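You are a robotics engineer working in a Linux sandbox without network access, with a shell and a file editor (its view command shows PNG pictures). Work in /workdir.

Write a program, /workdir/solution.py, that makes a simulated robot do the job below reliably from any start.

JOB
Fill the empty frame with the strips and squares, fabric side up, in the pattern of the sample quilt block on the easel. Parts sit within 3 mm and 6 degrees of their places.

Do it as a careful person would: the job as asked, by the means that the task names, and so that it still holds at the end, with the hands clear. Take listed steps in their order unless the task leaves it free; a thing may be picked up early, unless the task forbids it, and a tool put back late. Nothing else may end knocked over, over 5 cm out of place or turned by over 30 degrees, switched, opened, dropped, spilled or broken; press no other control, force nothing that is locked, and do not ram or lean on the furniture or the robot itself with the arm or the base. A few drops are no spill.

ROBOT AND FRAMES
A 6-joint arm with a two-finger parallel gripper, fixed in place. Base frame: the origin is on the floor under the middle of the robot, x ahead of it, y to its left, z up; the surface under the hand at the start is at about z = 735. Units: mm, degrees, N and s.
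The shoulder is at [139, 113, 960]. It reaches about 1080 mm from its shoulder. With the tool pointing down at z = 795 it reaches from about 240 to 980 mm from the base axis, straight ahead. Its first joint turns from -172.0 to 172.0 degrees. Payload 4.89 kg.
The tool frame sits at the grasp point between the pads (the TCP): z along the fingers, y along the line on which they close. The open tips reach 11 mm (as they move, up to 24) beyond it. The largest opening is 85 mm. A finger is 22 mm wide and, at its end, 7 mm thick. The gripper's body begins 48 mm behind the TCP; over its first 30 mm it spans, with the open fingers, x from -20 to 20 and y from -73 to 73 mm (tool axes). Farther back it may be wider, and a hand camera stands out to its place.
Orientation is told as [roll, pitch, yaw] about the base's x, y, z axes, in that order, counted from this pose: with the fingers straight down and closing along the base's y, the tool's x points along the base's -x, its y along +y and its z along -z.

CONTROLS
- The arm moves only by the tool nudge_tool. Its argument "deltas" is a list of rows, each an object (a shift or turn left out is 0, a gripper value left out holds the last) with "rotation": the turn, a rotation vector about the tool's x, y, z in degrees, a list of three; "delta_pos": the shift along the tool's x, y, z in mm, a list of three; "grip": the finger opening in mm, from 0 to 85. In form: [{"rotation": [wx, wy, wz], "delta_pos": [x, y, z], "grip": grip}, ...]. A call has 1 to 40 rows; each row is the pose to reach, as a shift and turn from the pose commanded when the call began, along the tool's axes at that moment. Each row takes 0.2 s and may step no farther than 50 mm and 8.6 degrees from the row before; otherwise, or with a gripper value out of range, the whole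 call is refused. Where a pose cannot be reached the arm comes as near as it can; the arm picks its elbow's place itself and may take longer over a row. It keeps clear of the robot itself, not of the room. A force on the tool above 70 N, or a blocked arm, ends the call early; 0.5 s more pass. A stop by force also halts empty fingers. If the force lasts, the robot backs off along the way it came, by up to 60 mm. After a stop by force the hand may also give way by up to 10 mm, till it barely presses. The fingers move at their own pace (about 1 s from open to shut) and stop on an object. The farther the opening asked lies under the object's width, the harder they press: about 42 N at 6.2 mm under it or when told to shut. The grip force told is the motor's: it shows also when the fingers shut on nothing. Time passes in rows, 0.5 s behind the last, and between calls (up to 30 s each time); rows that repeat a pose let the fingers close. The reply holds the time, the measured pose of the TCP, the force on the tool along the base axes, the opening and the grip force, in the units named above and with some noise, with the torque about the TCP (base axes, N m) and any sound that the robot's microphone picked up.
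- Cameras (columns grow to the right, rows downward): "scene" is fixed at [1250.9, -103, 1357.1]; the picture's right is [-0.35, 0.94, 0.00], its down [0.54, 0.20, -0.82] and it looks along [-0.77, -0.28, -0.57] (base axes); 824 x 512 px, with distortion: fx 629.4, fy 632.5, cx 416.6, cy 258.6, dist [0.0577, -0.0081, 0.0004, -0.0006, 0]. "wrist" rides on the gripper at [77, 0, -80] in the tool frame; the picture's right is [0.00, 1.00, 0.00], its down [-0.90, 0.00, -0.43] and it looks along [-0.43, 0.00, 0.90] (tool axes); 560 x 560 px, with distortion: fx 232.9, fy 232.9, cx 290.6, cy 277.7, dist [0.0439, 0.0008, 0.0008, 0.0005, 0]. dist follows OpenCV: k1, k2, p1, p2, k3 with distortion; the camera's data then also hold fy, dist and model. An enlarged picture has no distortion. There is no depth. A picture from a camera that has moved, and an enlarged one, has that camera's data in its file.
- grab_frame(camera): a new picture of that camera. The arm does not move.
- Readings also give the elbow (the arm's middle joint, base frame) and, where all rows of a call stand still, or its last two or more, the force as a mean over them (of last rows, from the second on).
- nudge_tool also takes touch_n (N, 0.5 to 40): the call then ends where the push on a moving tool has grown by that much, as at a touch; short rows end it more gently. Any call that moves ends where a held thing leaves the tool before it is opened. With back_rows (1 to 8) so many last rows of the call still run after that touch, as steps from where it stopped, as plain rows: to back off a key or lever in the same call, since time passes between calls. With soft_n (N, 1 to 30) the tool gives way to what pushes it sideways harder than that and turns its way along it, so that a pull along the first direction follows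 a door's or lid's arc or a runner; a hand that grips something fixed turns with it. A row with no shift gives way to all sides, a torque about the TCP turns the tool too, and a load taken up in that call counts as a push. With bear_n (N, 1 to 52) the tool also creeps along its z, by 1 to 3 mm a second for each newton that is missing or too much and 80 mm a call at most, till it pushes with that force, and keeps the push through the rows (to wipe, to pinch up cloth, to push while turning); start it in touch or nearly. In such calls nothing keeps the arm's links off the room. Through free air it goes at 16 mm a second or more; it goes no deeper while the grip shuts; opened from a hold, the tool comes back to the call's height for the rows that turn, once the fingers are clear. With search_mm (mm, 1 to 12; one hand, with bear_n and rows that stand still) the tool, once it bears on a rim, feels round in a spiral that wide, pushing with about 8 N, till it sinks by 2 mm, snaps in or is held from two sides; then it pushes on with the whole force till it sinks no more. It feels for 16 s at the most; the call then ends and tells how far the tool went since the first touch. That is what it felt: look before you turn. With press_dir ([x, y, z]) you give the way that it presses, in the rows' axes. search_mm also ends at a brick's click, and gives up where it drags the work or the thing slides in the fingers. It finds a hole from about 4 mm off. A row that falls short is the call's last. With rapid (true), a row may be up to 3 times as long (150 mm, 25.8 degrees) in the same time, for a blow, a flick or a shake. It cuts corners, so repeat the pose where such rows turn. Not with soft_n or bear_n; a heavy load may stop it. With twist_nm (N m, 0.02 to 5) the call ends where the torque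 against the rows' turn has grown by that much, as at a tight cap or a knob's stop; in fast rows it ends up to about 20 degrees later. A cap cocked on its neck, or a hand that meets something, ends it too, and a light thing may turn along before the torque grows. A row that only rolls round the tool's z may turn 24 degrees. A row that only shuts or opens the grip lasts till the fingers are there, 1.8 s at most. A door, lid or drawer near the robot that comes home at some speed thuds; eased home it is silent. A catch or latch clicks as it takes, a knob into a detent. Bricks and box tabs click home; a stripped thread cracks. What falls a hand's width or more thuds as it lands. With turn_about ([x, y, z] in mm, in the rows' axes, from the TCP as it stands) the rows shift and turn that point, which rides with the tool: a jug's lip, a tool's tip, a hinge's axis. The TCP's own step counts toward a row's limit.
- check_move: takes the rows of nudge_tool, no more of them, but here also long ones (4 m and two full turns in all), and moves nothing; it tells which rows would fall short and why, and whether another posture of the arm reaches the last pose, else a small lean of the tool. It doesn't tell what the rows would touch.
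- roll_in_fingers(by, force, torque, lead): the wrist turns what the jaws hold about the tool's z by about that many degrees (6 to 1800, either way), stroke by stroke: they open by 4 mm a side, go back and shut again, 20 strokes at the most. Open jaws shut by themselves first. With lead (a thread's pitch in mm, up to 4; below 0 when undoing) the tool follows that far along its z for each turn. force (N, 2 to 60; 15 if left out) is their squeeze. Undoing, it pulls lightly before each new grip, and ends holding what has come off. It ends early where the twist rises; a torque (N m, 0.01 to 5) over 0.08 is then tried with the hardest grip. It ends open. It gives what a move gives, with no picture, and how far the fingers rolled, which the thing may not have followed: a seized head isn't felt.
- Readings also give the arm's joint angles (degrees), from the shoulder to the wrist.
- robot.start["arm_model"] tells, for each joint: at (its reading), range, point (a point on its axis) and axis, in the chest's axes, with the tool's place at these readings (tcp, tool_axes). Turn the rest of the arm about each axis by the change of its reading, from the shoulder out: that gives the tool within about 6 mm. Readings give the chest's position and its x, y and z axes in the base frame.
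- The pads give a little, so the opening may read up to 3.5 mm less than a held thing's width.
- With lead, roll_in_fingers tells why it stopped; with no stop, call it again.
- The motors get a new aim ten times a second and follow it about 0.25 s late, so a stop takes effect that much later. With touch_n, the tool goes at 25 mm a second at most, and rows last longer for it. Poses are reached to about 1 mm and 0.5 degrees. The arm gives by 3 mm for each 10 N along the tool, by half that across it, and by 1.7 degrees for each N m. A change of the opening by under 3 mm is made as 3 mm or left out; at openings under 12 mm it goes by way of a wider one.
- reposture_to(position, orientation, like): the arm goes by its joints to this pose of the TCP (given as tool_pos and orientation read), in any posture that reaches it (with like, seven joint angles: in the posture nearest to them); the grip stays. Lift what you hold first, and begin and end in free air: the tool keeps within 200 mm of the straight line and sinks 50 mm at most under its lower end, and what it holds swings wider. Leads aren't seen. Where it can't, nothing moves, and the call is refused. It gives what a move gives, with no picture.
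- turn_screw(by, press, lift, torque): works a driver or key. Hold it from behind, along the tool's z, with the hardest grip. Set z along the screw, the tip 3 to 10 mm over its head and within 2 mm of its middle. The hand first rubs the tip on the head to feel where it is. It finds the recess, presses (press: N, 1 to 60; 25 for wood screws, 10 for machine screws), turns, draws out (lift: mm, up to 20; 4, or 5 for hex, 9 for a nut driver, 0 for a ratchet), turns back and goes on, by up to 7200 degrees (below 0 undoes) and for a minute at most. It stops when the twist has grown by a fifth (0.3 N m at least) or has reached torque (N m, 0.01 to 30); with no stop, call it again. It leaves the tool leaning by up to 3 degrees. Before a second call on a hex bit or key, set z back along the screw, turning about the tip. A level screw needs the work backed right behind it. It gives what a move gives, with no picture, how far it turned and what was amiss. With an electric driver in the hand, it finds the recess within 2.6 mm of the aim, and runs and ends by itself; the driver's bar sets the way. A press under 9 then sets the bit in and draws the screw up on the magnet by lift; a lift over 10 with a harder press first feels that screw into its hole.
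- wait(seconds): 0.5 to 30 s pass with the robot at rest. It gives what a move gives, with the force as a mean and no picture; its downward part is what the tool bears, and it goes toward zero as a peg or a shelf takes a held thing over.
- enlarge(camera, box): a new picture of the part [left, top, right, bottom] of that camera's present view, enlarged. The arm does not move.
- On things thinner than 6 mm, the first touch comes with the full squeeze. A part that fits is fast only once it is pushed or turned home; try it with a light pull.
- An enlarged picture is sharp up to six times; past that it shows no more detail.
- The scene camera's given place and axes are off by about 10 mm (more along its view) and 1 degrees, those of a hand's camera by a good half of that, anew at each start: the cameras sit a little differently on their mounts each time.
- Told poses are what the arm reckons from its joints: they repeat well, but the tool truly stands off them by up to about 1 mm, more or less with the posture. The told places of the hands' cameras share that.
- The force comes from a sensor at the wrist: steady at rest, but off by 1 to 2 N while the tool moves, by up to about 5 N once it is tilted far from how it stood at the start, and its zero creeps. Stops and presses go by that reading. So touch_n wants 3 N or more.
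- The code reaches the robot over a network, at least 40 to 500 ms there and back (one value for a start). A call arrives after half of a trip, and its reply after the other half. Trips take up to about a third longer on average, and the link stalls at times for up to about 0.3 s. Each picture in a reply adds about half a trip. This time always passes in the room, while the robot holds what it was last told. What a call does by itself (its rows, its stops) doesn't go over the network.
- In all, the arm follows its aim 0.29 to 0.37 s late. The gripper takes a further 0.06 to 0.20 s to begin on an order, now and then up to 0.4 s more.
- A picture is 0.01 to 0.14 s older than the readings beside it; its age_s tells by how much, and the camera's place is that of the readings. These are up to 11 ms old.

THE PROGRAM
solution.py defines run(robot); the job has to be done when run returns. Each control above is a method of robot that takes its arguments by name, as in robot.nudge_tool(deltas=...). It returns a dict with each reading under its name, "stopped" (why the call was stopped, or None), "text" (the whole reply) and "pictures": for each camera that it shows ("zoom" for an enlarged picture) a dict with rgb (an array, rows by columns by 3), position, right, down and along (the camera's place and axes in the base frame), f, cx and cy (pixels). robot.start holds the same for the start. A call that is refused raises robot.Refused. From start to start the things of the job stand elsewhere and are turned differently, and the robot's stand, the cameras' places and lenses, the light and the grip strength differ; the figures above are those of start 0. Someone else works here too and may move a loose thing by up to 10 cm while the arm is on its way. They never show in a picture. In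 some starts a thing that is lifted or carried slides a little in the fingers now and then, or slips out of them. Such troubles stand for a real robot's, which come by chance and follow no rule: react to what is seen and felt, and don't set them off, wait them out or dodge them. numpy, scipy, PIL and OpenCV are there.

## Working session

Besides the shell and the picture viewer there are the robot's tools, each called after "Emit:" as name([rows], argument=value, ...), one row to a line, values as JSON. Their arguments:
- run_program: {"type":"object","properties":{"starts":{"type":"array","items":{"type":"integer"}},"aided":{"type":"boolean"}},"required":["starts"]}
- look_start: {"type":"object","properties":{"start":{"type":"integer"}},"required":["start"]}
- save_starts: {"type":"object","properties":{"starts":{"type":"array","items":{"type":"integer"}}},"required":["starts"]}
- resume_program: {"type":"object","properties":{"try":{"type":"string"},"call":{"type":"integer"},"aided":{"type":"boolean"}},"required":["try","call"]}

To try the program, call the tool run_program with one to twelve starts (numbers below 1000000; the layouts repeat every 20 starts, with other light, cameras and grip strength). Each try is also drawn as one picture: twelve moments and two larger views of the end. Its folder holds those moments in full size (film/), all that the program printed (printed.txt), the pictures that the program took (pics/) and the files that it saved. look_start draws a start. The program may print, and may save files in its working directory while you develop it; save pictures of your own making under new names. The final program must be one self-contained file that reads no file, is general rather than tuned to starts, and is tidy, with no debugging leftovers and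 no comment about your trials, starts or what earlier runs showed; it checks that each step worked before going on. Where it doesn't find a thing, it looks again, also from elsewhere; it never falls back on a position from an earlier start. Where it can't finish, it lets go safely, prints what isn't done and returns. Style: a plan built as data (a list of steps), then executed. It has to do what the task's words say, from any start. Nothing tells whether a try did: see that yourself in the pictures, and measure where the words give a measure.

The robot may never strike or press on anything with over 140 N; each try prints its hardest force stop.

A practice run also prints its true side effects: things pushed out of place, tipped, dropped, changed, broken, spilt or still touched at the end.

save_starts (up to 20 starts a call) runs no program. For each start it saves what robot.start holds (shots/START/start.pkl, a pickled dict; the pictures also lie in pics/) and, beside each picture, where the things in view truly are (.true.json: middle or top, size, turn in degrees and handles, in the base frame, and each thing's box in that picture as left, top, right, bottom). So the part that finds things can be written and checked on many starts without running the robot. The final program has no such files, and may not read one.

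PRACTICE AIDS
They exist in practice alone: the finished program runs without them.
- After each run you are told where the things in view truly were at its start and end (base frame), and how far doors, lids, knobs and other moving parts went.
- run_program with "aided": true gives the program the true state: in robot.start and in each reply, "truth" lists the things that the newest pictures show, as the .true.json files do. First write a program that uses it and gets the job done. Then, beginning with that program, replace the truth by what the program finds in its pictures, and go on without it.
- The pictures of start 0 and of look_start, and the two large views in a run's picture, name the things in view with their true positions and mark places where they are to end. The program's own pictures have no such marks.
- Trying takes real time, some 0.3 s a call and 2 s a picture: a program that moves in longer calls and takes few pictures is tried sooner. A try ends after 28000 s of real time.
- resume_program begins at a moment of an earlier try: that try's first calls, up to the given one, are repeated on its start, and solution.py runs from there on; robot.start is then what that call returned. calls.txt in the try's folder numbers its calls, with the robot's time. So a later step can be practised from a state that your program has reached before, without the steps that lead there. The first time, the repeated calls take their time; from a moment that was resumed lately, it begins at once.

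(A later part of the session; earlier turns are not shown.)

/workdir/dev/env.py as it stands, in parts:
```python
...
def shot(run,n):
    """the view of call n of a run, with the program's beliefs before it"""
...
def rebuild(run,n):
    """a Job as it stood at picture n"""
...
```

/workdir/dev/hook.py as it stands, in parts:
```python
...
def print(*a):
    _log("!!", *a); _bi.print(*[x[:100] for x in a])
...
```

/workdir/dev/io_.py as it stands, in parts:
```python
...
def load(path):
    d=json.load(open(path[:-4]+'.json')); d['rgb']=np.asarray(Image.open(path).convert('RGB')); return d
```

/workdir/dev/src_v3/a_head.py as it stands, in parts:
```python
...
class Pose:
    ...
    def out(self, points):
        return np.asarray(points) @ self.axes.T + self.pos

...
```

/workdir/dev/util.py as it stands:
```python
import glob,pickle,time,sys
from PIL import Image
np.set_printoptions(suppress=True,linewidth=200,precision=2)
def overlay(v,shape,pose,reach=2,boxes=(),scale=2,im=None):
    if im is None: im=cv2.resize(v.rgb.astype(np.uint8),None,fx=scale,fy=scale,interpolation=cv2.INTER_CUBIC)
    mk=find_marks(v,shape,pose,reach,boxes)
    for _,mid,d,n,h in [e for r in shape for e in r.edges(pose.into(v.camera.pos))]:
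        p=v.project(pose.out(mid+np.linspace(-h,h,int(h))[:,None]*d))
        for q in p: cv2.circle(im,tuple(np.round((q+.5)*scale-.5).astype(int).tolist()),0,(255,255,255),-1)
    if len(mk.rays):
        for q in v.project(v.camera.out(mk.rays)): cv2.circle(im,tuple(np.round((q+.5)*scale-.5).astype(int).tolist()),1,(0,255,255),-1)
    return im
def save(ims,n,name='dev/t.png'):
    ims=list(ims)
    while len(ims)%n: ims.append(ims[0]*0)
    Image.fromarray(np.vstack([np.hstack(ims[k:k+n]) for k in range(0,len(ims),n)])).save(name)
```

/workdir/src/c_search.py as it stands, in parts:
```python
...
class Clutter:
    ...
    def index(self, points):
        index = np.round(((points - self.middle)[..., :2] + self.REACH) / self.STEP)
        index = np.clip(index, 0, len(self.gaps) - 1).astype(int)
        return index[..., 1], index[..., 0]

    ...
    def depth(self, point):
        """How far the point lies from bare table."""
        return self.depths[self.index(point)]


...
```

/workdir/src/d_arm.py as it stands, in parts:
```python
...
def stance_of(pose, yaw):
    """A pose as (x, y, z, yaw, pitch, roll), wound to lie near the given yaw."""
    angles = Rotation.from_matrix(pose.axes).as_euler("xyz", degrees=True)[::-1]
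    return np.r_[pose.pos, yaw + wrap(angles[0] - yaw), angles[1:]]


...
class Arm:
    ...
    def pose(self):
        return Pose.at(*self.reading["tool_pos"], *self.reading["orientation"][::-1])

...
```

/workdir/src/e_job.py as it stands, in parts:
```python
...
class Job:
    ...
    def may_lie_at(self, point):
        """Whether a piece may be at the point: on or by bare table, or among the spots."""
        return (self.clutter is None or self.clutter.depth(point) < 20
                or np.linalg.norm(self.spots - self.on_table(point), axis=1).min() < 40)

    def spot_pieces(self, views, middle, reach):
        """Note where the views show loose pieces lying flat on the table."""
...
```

```bash
cd /workdir; sed -n 331,741p src/e_job.py
```

```text
    def spot_pieces(self, views, middle, reach):
        """Note where the views show loose pieces lying flat on the table."""
        loose = [piece for piece in self.pieces if not piece.laid]
        boxes = self.easel.boxes() + [piece.box() for piece in self.laid]
        kinds = [(piece.colour, piece.cells) for piece in loose]
        fits = search_pieces(views, kinds, self.on_table(middle), reach, boxes, self.may_lie_at)
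        for piece, fit in zip(loose, map(fits.get, kinds)):
            if fit and (fit.sound or not piece.pose):
                piece.pose = fit.pose

    def map_table(self):
        """Find the pieces, what else is about, and the spots among them that are surely on the table."""
        self.spot_pieces(self.views, self.frame.pos, 480)
        self.clutter = Clutter(self.views, self.frame.pos, self.low_boxes())
        corners = np.concatenate([box.corners() for box in self.low_boxes()])
        hull = cv2.convexHull(corners[:, :2].astype(np.float32))
        points = face_points(Pose.at(*self.frame.pos), 700, 700, 25).reshape(-1, 3)
        self.spots = np.array([point for point in points if cv2.pointPolygonTest(hull, tuple(point[:2]), True) > 0])

    def confirm(self, piece):
        """Hover over a piece that should lie flat, till a close look shows just where; False if it does not."""
        for _ in range(3):
            grasp = piece.pose and piece.pose.tilt < 3 and self.choose_grasp(piece)
            if not grasp:
                return False
            self.travel(raised(grasp.stance, self.HOVER), grip=grasp.opening)
            view, boxes = self.look(piece.box(), 25), self.other_boxes(piece)
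            fit = fit_shape([view], piece.shape(), piece.pose, (8, 8, 0, 8, 0, 0), (8, 4, 2), boxes)
            if not (fit.sound and fit.share > 0.75 and has_colour([view], fit.pose, piece.colour, piece.cells, boxes)
                    and print_share([view], fit.pose, piece.cells, boxes) >= PRINTED):
                return False
            change, piece.pose = stance_of(piece.pose.inverse() * fit.pose, 0), fit.pose
            if np.abs(change).max() < 10:
                break
        return True

    def study(self, piece, guess):
        """Make out, from several sides, a piece that may have fallen anyhow; False if it is not about there."""
        views = self.look_closely(piece.box(guess))
        if views:
            self.track_frame(views[-1], (5, 3, 1.5))
            piece.pose = fit_fallen(views, piece.colour, piece.cells, self.on_table(guess.pos), self.other_boxes(piece))
        return piece.pose is not None

    def guesses(self, piece, views, point):
        """Rough poses, well apart, in which the views of a point may show the piece."""
        guesses = [piece.pose] if piece.pose else []
        if piece.disturbed:
            boxes = self.other_boxes(piece)
            for guess in search_fallen(views, piece.colour, piece.cells, self.on_table(point), 300, boxes):
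                if self.may_lie_at(guess.pos) and all(np.linalg.norm(guess.pos - g.pos) > 50 for g in guesses):
                    guesses.append(guess)
        return guesses[:2]

    def make_out(self, piece):
        """Make sure how the piece lies; if it is not where it was, look for it from ever more places."""
        if self.confirm(piece):
            return
        piece.lose()
        missed, piece.missed = piece.missed, False
        ring = [self.frame.out(heading(turn) * 280) for turn in range(0, 360, 60)]
        for point in (piece.near, self.easel.pose.out([0, 150, 0]), self.frame.pos, *ring):
            if point is not None:
                views = self.look_round(point, (-120, 0, 120))
                self.spot_pieces(views, point, 330)
                if not missed and self.confirm(piece):
                    return
                guesses, piece.pose = self.guesses(piece, views, point), None
                if any(self.study(piece, guess) for guess in guesses):
                    return
        piece.disturbed = True
        raise Trouble(f"{piece} was not found")

    # Taking up and putting aside

    def choose_grasp(self, piece, pose=None):
        """The plainest grasp that is in reach and leaves room for the hand, or None.

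        A piece that lies upside down is taken with the very tips, so that its edge can be stood on the table.
        """
        box, fabric, best = piece.box(pose), (pose or piece.pose).axes[:, 2], (np.inf, None)
        low = [self.table_box(), *(other for other in self.low_boxes(piece) if other.distance(box.pose.pos) < 220)]
        depths = (self.TIP_GRIP, self.GRIP_DEPTH) if fabric[2] < -0.7 else (self.GRIP_DEPTH, self.TIP_GRIP)
        for turn, slack, depth in product(range(0, 360, 90), (12, 6), depths):
            length, width = (box.width, box.length) if turn % 180 else (box.length, box.width)
            top = box.pose * Pose.at(z=box.height, yaw=turn)
            extra = 40 * (slack < 12) + 60 * (depth != depths[0]) + 80 * (width > CELL + 1)
            extra += 50 * (abs(fabric @ top.axes[:, 0]) > 0.7)
            if width + slack > 85 or extra > best[0]:
                continue
            stances, costs = [], []
            offsets = np.arange(-round(length / CELL) + 1, round(length / CELL)) * CELL / 2
            for offset, pitch, roll in product(offsets, range(-24, 25, 6), range(-18, 19, 6)):
                hand = top * Pose.at(offset, 0, -depth - 0.1 * abs(roll), 0, pitch, roll) * Pose.at(z=tip_depth(width))
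                stances.append(self.arm.windings(hand)[0])
                costs.append(extra + abs(offset) + 3 * abs(pitch) + 4 * abs(roll))
            stances, balls = np.array(stances), np.r_[hand_balls(width + slack), hand_balls(width)]
            reached, gap = self.arm.survey(stances, balls, [self.easel])
            reached_above, gap_above = self.arm.survey(raised(stances, self.HOVER), balls, [self.easel])
            gap, low_gap = np.minimum(gap, gap_above), self.arm.survey(stances, balls, low)[1]
            costs += 12 * np.maximum(12 - gap, 0) + 25 * np.maximum(1.4 - low_gap, 0)
            costs += 0.05 * np.abs(stances[:, 3] - self.arm.aim[3])
            costs[~(reached & reached_above & (gap > 4) & (low_gap > -1))] = np.inf
            if costs.min() < best[0]:
                best = costs.min(), Grasp(stances[costs.argmin()], width, width + slack)
        return best[1]

    def holding(self):
        return self.load is not None and self.arm.opening > self.load.width - 4.5

    def take(self, piece, grasp):
        """Grip the piece by the upper part of its sides and lift it."""
        above, close = raised(grasp.stance, self.HOVER), backed(grasp.stance, self.GRIP_DEPTH + 6)
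        if np.abs(above - self.arm.aim).max() > 15 or abs(self.arm.opening - grasp.opening) > 3:
            self.travel(above, grip=grasp.opening)
        self.arm.go(raised(close, 16), close, step=20)
        piece.disturbed = piece.missed = True
        if not any(self.arm.move(grasp.stance, step=2, touch=5) for _ in range(2)):
            piece.lose()
            raise Trouble(f"the fingers met something at {piece}")
        self.arm.grip(grasp.width - 7)
        self.load = Load(piece, square_to_pads(self.arm.pose.inverse() * piece.pose), grasp.width)
        piece.lose()
        if not self.holding() or self.arm.opening > grasp.width + 3:
            self.load = None
            raise Trouble(f"{piece} was not gripped")
        piece.missed = False
        self.arm.go(raised(self.arm.aim, self.CARRY_H), step=10)

    def release(self, slack=7.0):
        self.arm.grip(min(self.load.width + slack, 85))
        self.load = None

    def resting_stance(self):
        """A stance that sets the load on a free spot: level if its fabric side is up, else ready to tip over."""
        piece, box = self.load.piece, self.load.piece.box(self.load.pose)
        balls = hand_balls(self.load.width + 12)
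        obstacles = [self.easel, self.clutter, self.frame_box(), *self.low_boxes(piece)]
        spots = self.spots[np.min([obstacle.distance(self.spots + UP * 9) for obstacle in obstacles], 0) > 25]
        stances = []
        for lean, yaw in product(tipping_leans(box.pose.axes.T @ self.load.pose.axes[:, 2]), range(0, 360, 20)):
            hand = Pose.at(yaw=yaw) * lean * box.pose.inverse()
            lowest = min(*hand.out(box.corners())[:, 2], *(hand.out(balls[:, :3])[:, 2] - balls[:, 3] - 1))
            stances += [self.arm.windings(hand.shifted(spot - UP * lowest))[0] for spot in spots]
        balls = np.r_[balls, box_balls(box)]
        stances = np.array(stances).reshape(-1, 6)
        reached, gap = self.arm.survey(stances, balls, obstacles)
        reached &= self.arm.survey(raised(backed(stances, 30), 100), balls, [])[0] & (gap > 3)
        if not reached.any():
            raise Trouble("there is no free place on the table")
        costs = (np.linalg.norm(stances[:, :3] - self.frame.pos, axis=1) + 10 * np.maximum(25 - gap, 0)
                 + 4 * np.maximum(90 - self.clutter.distance(stances[:, :3]), 0)
                 + 0.5 * np.linalg.norm(stances[:, :4] - self.arm.aim[:4], axis=1))
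        return stances[np.where(reached, costs, np.inf).argmin()]

    def set_aside(self):
        """Put the load down on the table, where it can be taken up afresh."""
        load, stance = self.load, self.resting_stance()
        self.travel(raised(stance, self.CARRY_H + 10))
        self.arm.go(raised(stance, 20), step=10)
        self.arm.move(raised(stance, -12), step=1.2, touch=6)
        pose = self.arm.pose * load.pose
        self.release(4.5)
        load.piece.lose(pose.pos)
        self.arm.go(backed(self.arm.aim, 25), step=5)
        self.rise(65)
        if pose.tilt < 10:
            load.piece.pose = Pose.at(*self.on_table(pose.pos), pose.yaw)

    def push_stance(self, edge, way):
        """The hand, leaning back, with one finger just behind the edge of a top face and the other above that face."""
        tip = Pose.at(*(edge - way * self.RUN_UP - UP * 12), bearing(way) - 90, 0, 18)
        hand = tip * Pose.at(0, self.PUSH_OPENING / 2, tip_depth(self.PUSH_OPENING))
        return self.best_stance([hand, hand * Pose.at(yaw=180)], self.PUSH_OPENING)

    def push(self, edge, way, distance):
        """Push what has this upper edge along the way."""
        stance = self.push_stance(edge, way)
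        self.travel(raised(stance, max(self.arm.aim[2] - stance[2], 22)), grip=self.PUSH_OPENING)
        self.arm.settle(raised(stance, 18))
        if not self.arm.move(raised(self.arm.aim, -18), step=2.5, touch=4):
            raise Trouble("the finger met something beside what it was to push")
        self.arm.move(shifted(self.arm.aim, way * (self.RUN_UP + distance)), step=1.5 + distance / 20, touch=10)
        clear = shifted(self.arm.aim, -way * self.RUN_UP)
        self.arm.go(clear, raised(clear, 20), raised(clear, 60), step=12)

    def shove(self, piece):
        """Push a piece that is hemmed in to where it can be gripped."""
        box, others = piece.box(), [self.easel, self.clutter, *self.low_boxes(piece)]
        for distance, turn, aside in product(range(20, 170, 10), range(0, 360, 90), (0, 4, -4)):
            way, half = heading(box.pose.yaw + turn), (box.width if turn % 180 else box.length) / 2
            edge = box.pose.out(UP * box.height) - way * half + np.cross(UP, way) * aside
            steps = way * np.arange(0, distance + 1, 5)[:, None]
            path = box_balls(box)[:, None, :3] + steps
            if min(other.distance(path).min() for other in others) > 8:
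                stances = shifted(self.push_stance(edge, way), steps)
                reached, gaps = self.arm.survey(stances, hand_balls(self.PUSH_OPENING), others)
                if reached.all() and gaps.min() > 0 and self.choose_grasp(piece, piece.pose.shifted(steps[-3])):
                    piece.lose(box.pose.pos + steps[-1])
                    return self.push(edge, way, distance)
        piece.lose()
        raise Trouble(f"{piece} is out of the hand's reach")

    # Laying

    def slot_stance(self, pose):
        """The stance that brings the load to this pose, or to one that looks the same."""
        hands = [pose * Pose.at(yaw=turn) * self.load.pose.inverse() for turn in self.load.piece.turns]
        return self.best_stance(hands, CELL + 7)

    def measure_load(self, view):
        """Find just where the load sits between the pads, also if it has slid down a little."""
        piece, hand = self.load.piece, self.arm.pose
        for slack, reaches in (((1, 0.3, 0.2, 0.2, 0.1, 0), (3, 1.5)), ((0.3, 0.3, 4, 0.2, 0.1, 0), (7, 4, 2, 1.5))):
            fit = fit_shape([view], piece.shape(), hand * self.load.pose, slack, reaches, self.other_boxes(piece))
            pose = hand.inverse() * fit.pose
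            if (self.holding() and fit.whole and fit.share > 0.55 and abs(pose.pos[0] - self.load.pose.pos[0]) < 1.2
                    and pose.pos[2] + PIECE_H + tip_depth(CELL) > 3):
                self.load.pose = pose
                return
        raise Trouble(f"{piece} has slipped")

    def aim_at_slot(self, piece):
        """Bring the load over its slot, and measure it, the frame and the laid pieces in one picture."""
        for _ in range(4):
            over = self.frame * piece.slot.shifted(piece.room * self.EASE + UP * (self.CARRY_H - FLOOR_H))
            self.travel(self.slot_stance(over))
            view = self.look(self.frame_box(), 12)
            self.measure_load(view)
            if self.track_frame(view):
                return self.measure_laid(view)
            self.refind_frame()
        raise Trouble("the frame does not stay in place")

    def insert(self, piece):
        """Rock the load into its slot, a little off the side that it is to lie against, and let it go."""
        self.aim_at_slot(piece)
        slot = self.frame * piece.slot
        seat = self.slot_stance(slot)
        seat[4:] = np.where(np.abs(seat[4:]) < 2, 0, seat[4:])
        seat[:3] += slot.pos - (Pose.at(*seat) * self.load.pose).pos
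        under_fingers = Pose.at(*seat).out([(0, y, -tip_depth(CELL) - 2) for y in (-17, 17)])
        beside = any(other.box().distance(under_fingers).min() < 2 for other in self.laid)
        lowest = self.table + (FLOOR_H + PIECE_H if beside else WALL_H) + 1.5
        drop = max(lowest + tip_depth(CELL) - seat[2], 0.8)
        room = self.frame.axes @ piece.room
        tight = [axis for axis in self.frame.axes.T[:2] if abs(axis @ room) < 0.5]
        self.arm.settle(raised(shifted(seat, room * self.EASE), PIECE_H + 3))
        aim, way = raised(self.arm.aim, seat[2] - self.arm.pose.pos[2]), []
        for entry in (PIECE_H, WALL_H - FLOOR_H):
            if entry > drop + 4:
                sways = [axis * sign * self.SWAY for sign in (1, -1) for axis in tight] * (4 // len(tight))
                way += [raised(shifted(aim, sway), entry - depth)
                        for sway, depth in zip(sways, np.linspace(0.5, 4.5, len(sways)))]
        self.arm.move(*way, raised(aim, drop), step=1.4, touch=16)
        if not self.holding() or self.arm.pose.pos[2] > seat[2] + drop + 3:
            raise Trouble(f"{piece} did not go into its slot")
        self.release()
        piece.pose = slot.shifted(room * self.EASE)

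    def by_slot(self, piece):
        """Whether the piece lies on the frame's floor, fabric up, where a push brings it home."""
        x, y, z = self.frame.into(piece.pose.pos) - piece.slot.pos
        along, turn = np.array([x, y, 0]) @ piece.room, (self.frame * piece.slot).yaw - piece.pose.yaw
        return (piece.pose.tilt < 5 and abs(z) < 3 and abs(wrap(turn, piece.turns.step)) < 8 and along < 14
                and np.linalg.norm(np.array([x, y, 0]) - piece.room * max(along, 0)) < 3)

    def press(self, piece):
        """Press the piece down with shut fingers, and feel whether it lies on the floor of the frame."""
        top = self.table + FLOOR_H + PIECE_H
        self.rise(FLOOR_H + 2 * PIECE_H + 2)
        above = Pose.at(*piece.pose.pos[:2], top + PIECE_H + 2 + tip_depth(0), piece.pose.yaw)
        self.travel(self.best_stance([above * Pose.at(yaw=turn) for turn in range(0, 360, 90)], CELL))
        self.arm.grip(0)
        self.feel_down(top - 6, 10)
        proud = self.tips() - top
        self.arm.go(raised(self.arm.aim, 10))
        if abs(proud) > 2:
            piece.lose()
            raise Trouble(f"{piece} does not lie flat")
        piece.laid = True
        return proud

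    def open_side(self, piece):
        """The middles of the cells' lengths along which a laid piece borders on free room, in the frame's axes."""
        cells = piece.slot.out(np.outer(np.arange(piece.cells) - (piece.cells - 1) / 2, heading(0)) * CELL)
        covered = [other.box(other.slot).distance(cells + piece.room * CELL + UP) < 0 for other in self.laid]
        return cells[~np.any(covered, axis=0)] + piece.room * CELL / 2

    def gap_behind(self, piece):
        """How far the open side of a laid piece stands out into the free room."""
        pose = self.frame.inverse() * piece.pose
        pose = pose * Pose.at(yaw=piece.turns.step * round((piece.slot.yaw - pose.yaw) / piece.turns.step))
        points = self.open_side(piece)
        return np.max((pose.out(piece.slot.into(points)) - points) @ piece.room, initial=-1.0)

    def measure_laid(self, view):
        for piece in self.laid:
            if len(self.open_side(piece)):
                fit = fit_shape([view], piece.shape(), piece.pose, (3, 3, 0, 2, 0, 0), (3, 1.5), self.other_boxes(piece))
                piece.pose = fit.pose if fit.hits.sum() >= 6 else piece.pose

    def look_at_block(self):
        """Measure the frame and the laid pieces from close above."""
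        for _ in range(3):
            hands = [self.frame * Pose.at(yaw=turn) * Pose.at(15, 0, 110) for turn in range(0, 360, 90)]
            self.travel(self.best_stance(hands, 85), grip=85)
            view = self.look(self.frame_box(), 12)
            if self.track_frame(view, (6, 3, 1.5)):
                return self.measure_laid(view)
            self.refind_frame()
        raise Trouble("the frame does not stay in place")

    def snug_up(self):
        """Push the laid pieces against what lies behind them, so that the next one has its full room."""
        for _ in range(3):
            piece = max(self.laid, key=self.gap_behind)
            gap = self.gap_behind(piece)
            if gap < self.SNUG:
                return
            room = self.frame.axes @ piece.room
            self.push(self.frame.out(self.open_side(piece).mean(0) + UP * PIECE_H) + room * gap, -room, gap + 2)
            piece.pose = self.frame * piece.slot
            self.look_at_block()

    def lay(self, piece):
        """Bring the piece from wherever it lies into its slot; an awkward hold is mended by way of the table."""
        for _ in range(6):
            if piece.laid:
                return self.snug_up()
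            self.make_out(piece)
            grasp = self.choose_grasp(piece)
            if self.by_slot(piece):
                self.press(piece)
            elif grasp is None:
                self.shove(piece)
            else:
                self.take(piece, grasp)
                if self.load.straight:
                    self.insert(piece)
                    self.press(piece)
                else:
                    self.set_aside()
        raise Trouble(f"{piece} could not be set straight")

    def check_block(self):
        """Look at the whole block, and lay anew what does not show its fabric in its place."""
        views = self.look_closely(self.frame_box())
        if not any([self.track_frame(view, (4, 2.5, 1.5)) for view in views]):
            self.refind_frame()
            raise Trouble("the frame had been moved")
        wrong = [piece for piece in self.pieces
                 if not has_colour(views, self.frame * piece.slot, piece.colour, piece.cells)
                 or print_share(views, self.frame * piece.slot, piece.cells) <= PRINTED]
        for piece in wrong:
            piece.lose()
        for piece in wrong:
            self.lay(piece)
        if wrong:
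            raise Trouble("pieces had to be laid anew")

    def recover(self):
        """Get the hand free and empty after a step that failed."""
        if self.holding():
            self.rise(self.CARRY_H + PIECE_H)
        if self.holding():
            self.set_aside()
        if self.load:
            self.load.piece.lose(self.arm.pose.pos)
            self.load = None
        if self.arm.opening > 3:
            self.arm.grip(min(self.arm.opening + 7, 85))
        self.rise(80)

    def withdraw(self):
        """End high over the table with an empty hand; a load that has no free place is set down where it is."""
        try:
            self.recover()
        except Trouble:
            self.feel_down(self.table + 2, 6)
            self.arm.grip(min(self.arm.opening + 7, 85))
            self.load = None
        self.rise(200)


def carry_out(job, plan, tries):
    """Do the steps in their order; gives the steps that are left when one has failed too often."""
    for index, (name, action, *arguments) in enumerate(plan):
        for attempt in range(tries):
            try:
                if attempt:
                    job.recover()
                action(*arguments)
                break
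            except (Trouble, job.robot.Refused, ValueError) as trouble:
                print(f"{name}: {trouble}")
        else:
            return [step[0] for step in plan[index:]]
    return []


def run(robot):
    job = Job(robot)
    left = carry_out(job, [("measure the frame", job.measure_frame),
                           ("read the sample", job.study_sample),
                           ("find the pieces", job.map_table)], 3)
    left = left or carry_out(job, [*((f"lay {piece}", job.lay, piece) for piece in job.pieces),
                                   ("check the block", job.check_block)], 8)
    left += carry_out(job, [("withdraw", job.withdraw)], 3)
    print("Not done: " + "; ".join(left) if left else "The block is laid.")
```

```bash
cd /workdir; awk '/> lay the pink strip of 3/{f=1} f' runs/024_start26/log.txt | cut -c1-220 | head -90; cat dev/env.py; cat build.sh
```

```text
> lay the pink strip of 3 cells
> look_round
   #174 t364 n10  [326.2, 743.2, 1050.6] [0.1, 0.0, -59.7] F [-0.5, -0.5, 0.2] M [0.07, -0.09, 0.0] op 85.2 0.0  
   #176 t368 n16  [326.8, 743.7, 1051.0] [0.1, -0.1, 60.6] F [-0.5, -0.3, 0.0] M [0.03, -0.08, 0.01] op 85.2 0.1  
   #178 t372 n16  [326.7, 743.5, 1050.8] [-0.1, -0.2, -179.7] F [-0.7, -0.6, 0.4] M [0.08, -0.12, 0.0] op 85.2 0.0  
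> look_round
   #180 t376 n8  [377.6, 469.4, 1049.6] [-0.5, -0.2, 162.1] F [-0.9, 0.0, 0.2] M [0.0, -0.14, -0.01] op 85.2 0.0  
   #182 t380 n16  [377.6, 469.8, 1049.7] [0.1, -0.3, 42.1] F [-0.8, 0.0, 0.2] M [0.01, -0.1, 0.0] op 85.2 0.1  
   #184 t384 n16  [377.5, 469.9, 1049.8] [0.2, 0.2, -77.7] F [-0.6, -0.4, 0.5] M [0.07, -0.1, 0.0] op 85.2 0.1  
> look_round
   #186 t388 n8  [656.8, 447.2, 1049.3] [0.0, 0.2, -93.7] F [-1.0, -0.7, 0.3] M [0.11, -0.15, -0.01] op 85.2 0.0  
   #188 t392 n16  [656.8, 447.7, 1049.9] [0.2, 0.1, 26.4] F [-1.0, -0.4, 0.4] M [0.04, -0.15, 0.0] op 85.2 0.0  
   #190 t396 n16  [656.9, 447.7, 1049.6] [-0.2, -0.1, 146.4] F [-0.8, -0.8, 0.5] M [0.12, -0.12, 0.0] op 85.2 0.0  
> look_round
   #192 t400 n8  [503.7, 653.2, 1049.9] [-0.2, 0.1, 166.0] F [-0.6, -0.6, 0.0] M [0.1, -0.1, 0.01] op 85.2 0.0  
   #194 t404 n16  [503.8, 653.0, 1050.3] [0.4, -0.3, 46.1] F [-0.2, -0.5, 0.6] M [0.08, -0.04, 0.0] op 85.2 0.1  
   #196 t408 n16  [504.1, 653.1, 1050.3] [0.1, 0.3, -74.0] F [-0.9, -0.5, 0.6] M [0.06, -0.15, -0.01] op 85.2 0.1  
> look_round
   #198 t412 n8  [256.3, 722.2, 1050.6] [0.2, 0.4, -55.9] F [-0.1, -0.6, 0.1] M [0.08, -0.03, 0.0] op 85.2 0.0  
   #200 t416 n16  [256.8, 721.9, 1050.7] [0.0, -0.3, 64.4] F [-0.5, -0.3, 0.7] M [0.05, -0.07, -0.01] op 85.2 0.1  
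   #202 t421 n17  [256.9, 721.6, 1050.4] [-0.2, 0.0, -175.5] F [-0.9, -0.3, 0.6] M [0.04, -0.13, -0.01] op 85.2 0.0  
> look_round
   #204 t424 n8  [98.4, 491.2, 1049.3] [-0.2, 0.0, -170.5] F [-0.4, 0.6, 0.2] M [-0.07, -0.07, 0.01] op 85.2 0.0  
   #206 t428 n16  [98.5, 491.1, 1049.5] [-0.3, -0.4, 69.3] F [-0.7, -0.5, 0.6] M [0.09, -0.12, -0.01] op 85.2 0.1  
   #208 t433 n16  [98.6, 491.2, 1049.5] [0.3, 0.0, -50.6] F [-0.8, -0.3, 0.1] M [0.04, -0.13, 0.0] op 85.2 0.0  
> look_round
   #210 t436 n8  [198.1, 362.3, 1048.7] [-0.1, 0.2, -73.5] F [-1.0, 0.5, 0.5] M [-0.07, -0.15, 0.0] op 85.2 0.1  
!! lay the pink strip of 3 cells: the arm fell short of its aim
> recover
   #211 t437 n3  [198.2, 362.5, 1048.7] [0.0, 0.1, -73.4] F [-0.98, 0.25, 0.29] M [-0.06, -0.14, -0.01] op 85.2 0.0  
   #212 t438 n2  [198.1, 362.5, 1048.7] [0.0, 0.1, -73.4] F [-0.93, 0.25, 0.31] M [-0.09, -0.15, 0.0] op 85.2 0.0  
> lay the pink strip of 3 cells
> look_round
   #213 t442 n12  [326.3, 744.1, 1051.0] [0.0, -0.1, -59.7] F [-0.7, -0.6, 0.9] M [0.08, -0.11, -0.01] op 85.2 0.1  
   #215 t446 n16  [326.5, 744.0, 1051.4] [0.1, -0.2, 60.4] F [-0.7, 0.1, 0.0] M [-0.01, -0.1, -0.02] op 85.2 0.0  
   #217 t450 n16  [326.7, 744.0, 1051.5] [-0.1, 0.0, -179.5] F [-1.0, -0.2, 0.4] M [0.04, -0.15, -0.02] op 85.2 0.0  
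> look_round
   #219 t454 n8  [378.1, 469.8, 1050.5] [-0.4, 0.1, 162.1] F [-1.0, 0.0, 0.9] M [0.01, -0.15, -0.01] op 85.2 0.0  
   #221 t458 n16  [378.2, 469.6, 1050.7] [-0.2, -0.2, 42.1] F [-1.0, -0.1, 0.1] M [0.0, -0.15, -0.02] op 85.2 0.0  
   #223 t462 n16  [378.2, 469.6, 1050.7] [0.1, 0.0, -77.7] F [-0.6, -0.4, 0.5] M [0.07, -0.09, 0.0] op 85.2 0.1  
> look_round
   #225 t466 n8  [656.7, 447.9, 1051.5] [0.2, 0.3, -93.3] F [-1.2, -0.3, 0.2] M [0.03, -0.17, 0.0] op 85.2 0.0  
   #227 t470 n16  [657.0, 448.0, 1051.8] [-0.1, -0.4, 26.7] F [-0.7, -0.1, 0.5] M [0.02, -0.12, 0.0] op 85.2 0.1  
   #229 t474 n16  [657.1, 448.0, 1051.8] [-0.3, -0.1, 146.2] F [-0.5, -0.4, 0.5] M [0.06, -0.09, -0.01] op 85.2 0.0  
> look_round
   #231 t478 n8  [503.9, 653.2, 1051.3] [0.0, 0.2, 165.7] F [-0.5, -0.7, 0.3] M [0.11, -0.09, -0.01] op 85.2 0.1  
   #233 t482 n16  [504.0, 653.1, 1051.5] [-0.1, 0.0, 46.1] F [-0.8, -0.4, 0.0] M [0.07, -0.12, 0.0] op 85.2 0.1  
   #235 t487 n16  [504.2, 652.9, 1051.4] [0.5, 0.1, -74.0] F [-1.0, -0.2, 0.1] M [0.02, -0.14, 0.0] op 85.2 0.0  
> look_round
   #237 t490 n8  [256.7, 721.9, 1051.4] [0.4, 0.0, -55.7] F [-0.2, -0.4, -0.1] M [0.07, -0.05, -0.01] op 85.2 0.1  
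   #239 t494 n16  [257.2, 722.0, 1051.1] [0.0, -0.1, 64.5] F [-1.0, -0.4, 0.2] M [0.05, -0.14, -0.02] op 85.2 0.0  
   #241 t499 n17  [256.8, 722.0, 1050.5] [-0.1, 0.3, -175.4] F [-0.7, 0.1, -0.4] M [-0.02, -0.12, 0.01] op 85.2 0.1  
> look_round
   #243 t502 n8  [98.8, 491.3, 1050.0] [0.0, 0.2, -170.1] F [-0.3, -0.3, 0.2] M [0.06, -0.03, 0.0] op 85.2 0.1  
   #245 t506 n16  [99.0, 491.4, 1050.3] [-0.1, 0.0, 69.7] F [-0.2, -0.4, 0.2] M [0.07, -0.04, 0.0] op 85.2 0.1  
   #247 t511 n16  [99.0, 491.2, 1049.9] [0.2, -0.2, -50.3] F [-0.6, -0.3, 0.0] M [0.04, -0.09, 0.0] op 85.2 0.0  
> look_round
   #249 t514 n8  [199.6, 361.6, 1050.3] [0.4, 0.1, -73.8] F [-0.2, 0.0, 0.1] M [-0.01, -0.04, 0.0] op 85.2 0.0  
!! lay the pink strip of 3 cells: the arm fell short of its aim
> recover
   #250 t515 n3  [199.5, 361.8, 1050.3] [0.4, 0.0, -73.7] F [-0.58, -0.12, 0.14] M [-0.03, -0.12, -0.01] op 85.2 0.2  
   #251 t516 n2  [199.5, 361.8, 1050.3] [0.4, 0.0, -73.7] F [-0.55, -0.07, 0.1] M [-0.01, -0.12, 0.0] op 85.2 0.0  
> lay the pink strip of 3 cells
> look_round
   #252 t520 n12  [326.0, 743.5, 1048.6] [-0.2, -0.2, -59.4] F [-0.5, 0.1, -0.2] M [-0.02, -0.08, 0.0] op 85.2 0.0  
   #254 t524 n16  [325.8, 743.5, 1047.7] [0.1, 0.1, 60.7] F [-0.5, 0.1, -0.1] M [-0.02, -0.08, -0.01] op 85.2 0.1  
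   #256 t528 n16  [325.7, 743.6, 1048.0] [0.3, -0.1, -179.5] F [-0.3, -0.2, -0.1] M [0.03, -0.04, -0.01] op 85.2 0.0  
> look_round
   #258 t532 n8  [377.8, 469.2, 1048.9] [0.2, 0.0, 162.3] F [-0.5, 0.5, -0.2] M [-0.08, -0.07, 0.0] op 85.2 0.1  
   #260 t536 n16  [377.7, 469.5, 1048.7] [-0.1, 0.3, 42.1] F [-0.7, 0.2, 0.2] M [-0.03, -0.09, -0.01] op 85.2 0.1  
   #262 t540 n16  [377.7, 469.6, 1048.8] [-0.1, 0.0, -77.6] F [-0.4, -0.1, -0.2] M [0.0, -0.07, -0.02] op 85.2 0.1  
> look_round
   #264 t544 n8  [657.1, 448.1, 1048.4] [-0.4, -0.1, -93.2] F [-0.7, -0.1, 0.3] M [0.02, -0.11, -0.01] op 85.2 0.1  
   #266 t548 n16  [657.2, 448.6, 1048.2] [-0.1, 0.1, 26.6] F [-0.9, -0.1, 0.3] M [0.01, -0.14, -0.02] op 85.2 0.1  
   #268 t552 n16  [656.7, 448.6, 1048.1] [0.3, 0.0, 146.6] F [-0.6, 0.3, 0.4] M [-0.04, -0.08, -0.01] op 85.2 0.1  
> look_round
   #270 t556 n8  [503.0, 654.2, 1047.7] [0.3, -0.2, 166.2] F [-0.8, 0.1, 0.1] M [-0.02, -0.13, 0.0] op 85.2 0.1  
   #272 t560 n16  [503.5, 654.0, 1047.8] [0.1, 0.1, 46.0] F [-0.5, -0.6, -0.2] M [0.07, -0.09, -0.01] op 85.2 0.0  
   #274 t565 n16  [503.2, 653.9, 1048.3] [-0.2, 0.0, -74.1] F [-0.6, -0.6, 0.1] M [0.08, -0.09, 0.0] op 85.2 0.0  
> look_round
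   #276 t568 n8  [255.8, 722.1, 1048.6] [-0.1, -0.1, -55.7] F [-0.8, 0.1, 0.0] M [-0.02, -0.12, 0.0] op 85.2 0.0  
   #278 t572 n16  [256.2, 722.0, 1048.2] [0.2, 0.4, 64.6] F [-0.7, 0.3, 0.0] M [-0.06, -0.12, -0.01] op 85.2 0.2  
   #280 t577 n17  [256.5, 722.0, 1048.6] [0.0, -0.2, -175.6] F [-0.6, -0.3, 0.0] M [0.04, -0.09, -0.02] op 85.2 0.1  
> look_round
   #282 t580 n8  [98.2, 490.5, 1049.7] [0.2, -0.2, -170.4] F [-0.8, 0.0, 0.1] M [0.0, -0.12, -0.01] op 85.2 0.0  
   #284 t585 n16  [98.3, 490.5, 1049.6] [0.1, -0.1, 69.6] F [-0.7, 0.0, 0.1] M [0.01, -0.11, -0.01] op 85.2 0.1  
   #286 t589 n16  [98.4, 490.6, 1049.5] [0.0, 0.2, -50.1] F [-0.9, 0.0, -0.2] M [0.0, -0.13, -0.01] op 85.2 0.0  
> look_round
   #288 t592 n8  [200.5, 359.8, 1049.1] [0.0, 0.1, -74.0] F [-1.2, 0.0, 0.1] M [0.0, -0.18, -0.01] op 85.2 0.1  
!! lay the pink strip of 3 cells: the arm fell short of its aim
exec(''.join(open(f'/workdir/src/{n}.py').read()+'\n\n' for n in('a_head','b_vision','c_search','d_arm'))+open('/workdir/dev/util.py').read())
cal=pickle.load(open('/workdir/dev/cal.pkl','rb'))
NAMES={('red',1):'red square',('white',1):'white square',('yellow',2):'yellow short strip',('teal',2):'teal short strip',('blue',3):'blue short strip',('pink',3):'pink short strip',('orange',4):'orange strip',('green',4):'green strip',('purple',5):'purple long strip',('yellow',5):'yellow long strip',('pink',6):'pink long strip'}
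def mk(l,tint,m):
    v=View(l[1],tint,m); r=v.told.axes[:,0]; yaw=bearing(r)-90; pitch=np.degrees(np.arcsin(v.told.axes[2,2]*-1))-64.6
    v.blockers=hand_boxes(Pose.at(*l[2],yaw,pitch),l[3]); return v
exec(open('/workdir/dev/io_.py').read())
exec(open('/workdir/src/e_job.py').read())
def shot(run,n):
    """the view of call n of a run, with the program's beliefs before it"""
    M=pickle.load(open(f'{run}/meta.pkl','rb')); k=[m['n'] for m in M].index(n); m=M[k]
    fs=sorted((f for f in glob.glob(f'{run}/pics/*.png') if 'scene' not in f and '/000_' not in f),key=lambda f:int(f.split('/')[-1].split('_')[0]))
    d=load(fs[k])
    hand=Pose(*m['hand']); v=View(d,m['tint'],m['mount'],hand_boxes(hand,m['opening']))
    m['hand']=hand; m['frame']=m['frame'] and Pose(*m['frame']); m['easel']=m['easel'] and Easel(Pose(*m['easel']))
    m['pieces']=[Piece(c,k,Pose(*s),None,p and Pose(*p),None,l) for c,k,p,l,s in m['pieces']]
    return v,m
class FakeRobot:
    def __init__(s,start): s.start=start
def rebuild(run,n):
    """a Job as it stood at picture n"""
    import re
    M=pickle.load(open(f'{run}/meta.pkl','rb')); st=int(run.split('start')[-1])%20
    start=pickle.load(open(f'shots/{st}/start.pkl','rb'))
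    j=Job(FakeRobot(start)); 
    first_=[m['n'] for m in M if m['easel'] is None]; k=[m['n'] for m in M if m['easel'] is not None][0]
    _,m0=shot(run,k); vs=[shot(run,i)[0] for i in first_[:-5]]
    for v in vs: v.remount(m0['mount']); v.tint[:2]=m0['tint']
    j.views,j.table,j.tint,j.mount,j.frame,j.easel,j.pieces=vs,m0['table'],m0['tint'],m0['mount'],m0['frame'],m0['easel'],m0['pieces']
    j.map_table()
    _,m=shot(run,n); j.frame,j.pieces=m['frame'],m['pieces']; j.arm.aim=stance_of(m['hand'],0); j.truth=m['truth']
    return j
#!/bin/bash
cd /workdir
python3 - "$@" <<'P'
import sys,glob
s='\n\n'.join(open(f).read().rstrip('\n')+'\n' for f in sorted(glob.glob('src/*.py')))
for extra in sys.argv[1:]: s+=open(f'dev/{extra}.py').read()
open('solution.py','w').write(s)
compile(s,'solution.py','exec')
P
```

```bash
cd /workdir; grep -n "#174\|#175\|#176\|#177\|#178\|#179" runs/024_start26/log.txt; sed -n 205,213p runs/024_start26/calls.txt | cut -c1-600; python3 - <<'P'
import pickle
s=pickle.load(open('shots/6/start.pkl','rb'))
print(s['chest position'], s['arm_model'])
P
cat dev/hook.py
```

```text
270:   #174 t364 n10  [326.2, 743.2, 1050.6] [0.1, 0.0, -59.7] F [-0.5, -0.5, 0.2] M [0.07, -0.09, 0.0] op 85.2 0.0  
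271:   #176 t368 n16  [326.8, 743.7, 1051.0] [0.1, -0.1, 60.6] F [-0.5, -0.3, 0.0] M [0.03, -0.08, 0.01] op 85.2 0.1  
272:   #178 t372 n16  [326.7, 743.5, 1050.8] [-0.1, -0.2, -179.7] F [-0.7, -0.6, 0.4] M [0.08, -0.12, 0.0] op 85.2 0.0  
205 424.4 s grab_frame
206 428.5 s nudge_tool
207 428.7 s grab_frame
208 432.8 s nudge_tool
209 432.9 s grab_frame
210 435.7 s nudge_tool
211 437.1 s nudge_tool
212 438.3 s nudge_tool
213 441.5 s nudge_tool
[0.0, -0.0, 959.9] {'at': [26.02, 4.4, 0.0, 101.04, 105.42, 89.97, 26.05], 'range': [[-170.0, 170.0], [-95.0, 112.0], [0.0, 0.0], [2.0, 164.0], [-66.0, 273.0], [-170.0, 170.0], [-175.0, 175.0]], 'point': [[60.0, 0.0, 0.0], [-0.5, 124.0, 0.0], [-0.5, 124.0, 0.0], [86.3, 20.6, 423.7], [425.8, 186.4, 319.4], [370.1, 300.5, 319.4], [459.9, 344.4, 219.4]], 'axis': [[0.0, 0.0, 1.0], [-0.4387, 0.8986, 0.0], [0.0, 0.0, 0.0], [-0.4387, 0.8986, 0.0], [0.4387, -0.8986, 0.0], [-0.8986, -0.4387, 0.0004], [-0.0005, 0.0003, -1.0]], 'slides': [False, False, False, False, False, False, False], 'tcp': [459.8, 344.4, 77.3], 'tool_axes': [[-1.0, 0.0006, 0.0005], [0.0006, 1.0, 0.0003], [-0.0005, 0.0003, -1.0]]}


# ---- development logging only ----
import pickle as _pk, time as _time, traceback as _tb, builtins as _bi
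np.set_printoptions(suppress=True, linewidth=200, precision=2)
_LOG = open("log.txt", "w"); _META = []; _S = {"n": 0, "pic": 0, "job": None, "truth": {}}
def _log(*a):
    _bi.print(*a, file=_LOG, flush=True)
def print(*a):
    _log("!!", *a); _bi.print(*[x[:100] for x in a])
class _Spy:
    def __init__(s, r): s._r = r; s.start = r.start; s.Refused = r.Refused
    def __getattr__(s, k):
        def call(**kw):
            r = getattr(s._r, k)(**kw); _S["n"] += 1
            for t in r.get("truth") or []: _S["truth"][t["name"]] = t
            if k == "nudge_tool":
                _log(f"   #{_S['n']} t{r['time']:.0f} n{len(kw['deltas'])}", "T" if "touch_n" in kw else "", r["tool_pos"], r["orientation"], "F", r.get("mean force", r["ft_force"]), "M", r["moment"], "op", r["opening"], r["finger_force"], (r["stopped"] or "")[:60], r.get("heard") or "")
            return r
        return call
_look = Job.look
def _l(self, *a):
    v = _look(self, *a); v.n = _S["n"]
    _META.append(dict(n=v.n, tint=self.tint, mount=self.mount, hand=(self.arm.pose.pos, self.arm.pose.axes), opening=self.arm.opening, table=self.table,
                      frame=self.frame and (self.frame.pos, self.frame.axes), easel=self.easel and (self.easel.pose.pos, self.easel.pose.axes),
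                      pieces=[(p.colour, p.cells, p.pose and (p.pose.pos, p.pose.axes), p.laid, (p.slot.pos, p.slot.axes)) for p in self.pieces], truth=dict(_S["truth"])))
    return v
Job.look = _l
_fit = fit_shape
def fit_shape(views, shape, pose, slack, reaches, boxes=()):
    f = _fit(views, shape, pose, slack, reaches, boxes)
    if len(views) <= 1 and shape[0].colour != "wood":
        _log(f"  fit#{getattr(views[0], 'n', '')}", shape[0].colour, "d", stance_of(pose.inverse() * f.pose, 0), f.hits[:4], f.sought[:4], round(f.share, 2), "" if f.sound else "unsound" if f.fixed else "LOST")
    return f
def _wrap(name, show=lambda s, r: ""):
    f = getattr(Job, name)
    def g(self, *a):
        _log(">", name, *[x for x in a if isinstance(x, Piece)]); t = _time.process_time()
        r = f(self, *a); x = show(self, r)
        if x: _log("<", name, x, f"cpu {_time.process_time() - t:.1f}")
        return r
    setattr(Job, name, g)
_wrap("measure_frame", lambda s, r: f"table {s.table:.1f} mount {s.mount} frame {stance_of(s.frame, 0)}")
_wrap("study_sample", lambda s, r: f"easel {stance_of(s.easel.pose, 0)}")
_wrap("map_table", lambda s, r: "missing " + str([str(p) for p in s.pieces if not p.pose]))
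_wrap("take", lambda s, r: f"in hand {stance_of(s.load.pose, 0)} w {s.load.width}")
_wrap("aim_at_slot", lambda s, r: f"in hand {stance_of(s.load.pose, 0)} gaps {np.array([s.gap_behind(p) for p in s.laid])}")
_wrap("look_at_block", lambda s, r: f"gaps {np.array([s.gap_behind(p) for p in s.laid])}")
_wrap("press", lambda s, r: f"proud {r:.2f}")
_wrap("study", lambda s, r: f"{r} " + str([stance_of(p.pose, 0) for p in s.pieces if p.pose and not p.laid][:1]))
for _n in ("insert", "set_aside", "refind_frame", "push", "shove", "look_round", "recover", "lay", "check_block"): _wrap(_n)
_ps = print_share
def print_share(views, *a):
    r = _ps(views, *a)
    if len(views) == 1: _log(f"  print {r:.3f}")
    return r
_run = run
def run(robot):
    try:
        _run(_Spy(robot))
    except Exception:
        _log(_tb.format_exc()); _bi.print(_tb.format_exc()[-600:])
    finally:
        _pk.dump(_META, open("meta.pkl", "wb"))
```

```bash
cd /workdir; python3 dev/show_n.py 520 024_start26:175 024_start26:177 024_start26:179 2>&1 | tail -3; cat dev/show_n.py
```

```text
exec(open('dev/env.py').read())
ims=[]
for a in sys.argv[2:]:
    run,n=a.split(':'); v,m=shot('runs/'+run,int(n))
    ims.append(cv2.resize(v.rgb.astype(np.uint8),(int(sys.argv[1]),)*2,interpolation=cv2.INTER_CUBIC))
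save(ims,min(len(ims),3 if len(ims)!=4 else 2))
```

View /workdir/dev/t.png

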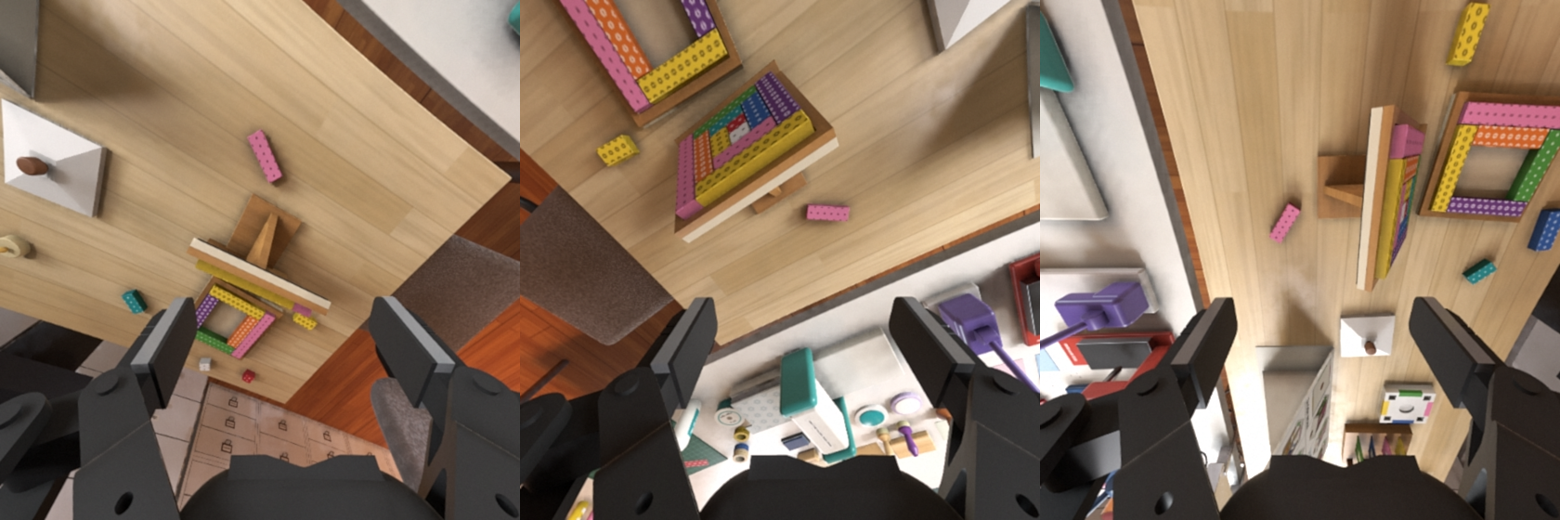

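```bash
cd /workdir; cat > dev/t23.py <<'P'
exec(open('dev/env.py').read())
run='runs/024_start26'
j=rebuild(run,175)
p=np.array([284,794,j.table])
print('depth',j.clutter.depth(p), 'may', j.may_lie_at(p))
vs=[shot(run,n)[0] for n in (175,177,179)]
j.may_lie_at=lambda p:True
j.spot_pieces(vs,j.easel.pose.out([0,150,0]),330)
for q in j.pieces:
    if not q.laid: print(q, q.pose and stance_of(q.pose,0).round(1))
im=np.dstack([(j.clutter.gaps>0)*255]*3).astype(np.uint8)
r,c=j.clutter.index(p); cv2.circle(im,(int(c),int(r)),3,(255,0,0),-1)
Image.fromarray(cv2.resize(im[::-1],None,fx=3,fy=3,interpolation=cv2.INTER_NEAREST)).save('dev/t.png')
P
sed -i '1a from PIL import Image' dev/t23.py; python3 dev/t23.py
```

```text
depth 114.319016 may False
the pink strip of 3 cells [284.  794.7 734.8 147.6   0.    0. ]
the blue strip of 3 cells [270.1 332.9 734.8   6.4   0.    0. ]
the teal strip of 2 cells [186.2 416.4 734.8 136.1   0.    0. ]
the yellow strip of 2 cells [524.1 554.  734.8  -4.8   0.    0. ]
the red square [500.8 327.8 734.8  -4.    0.    0. ]
the white square [387.7 313.8 734.8  27.6   0.    0. ]
```

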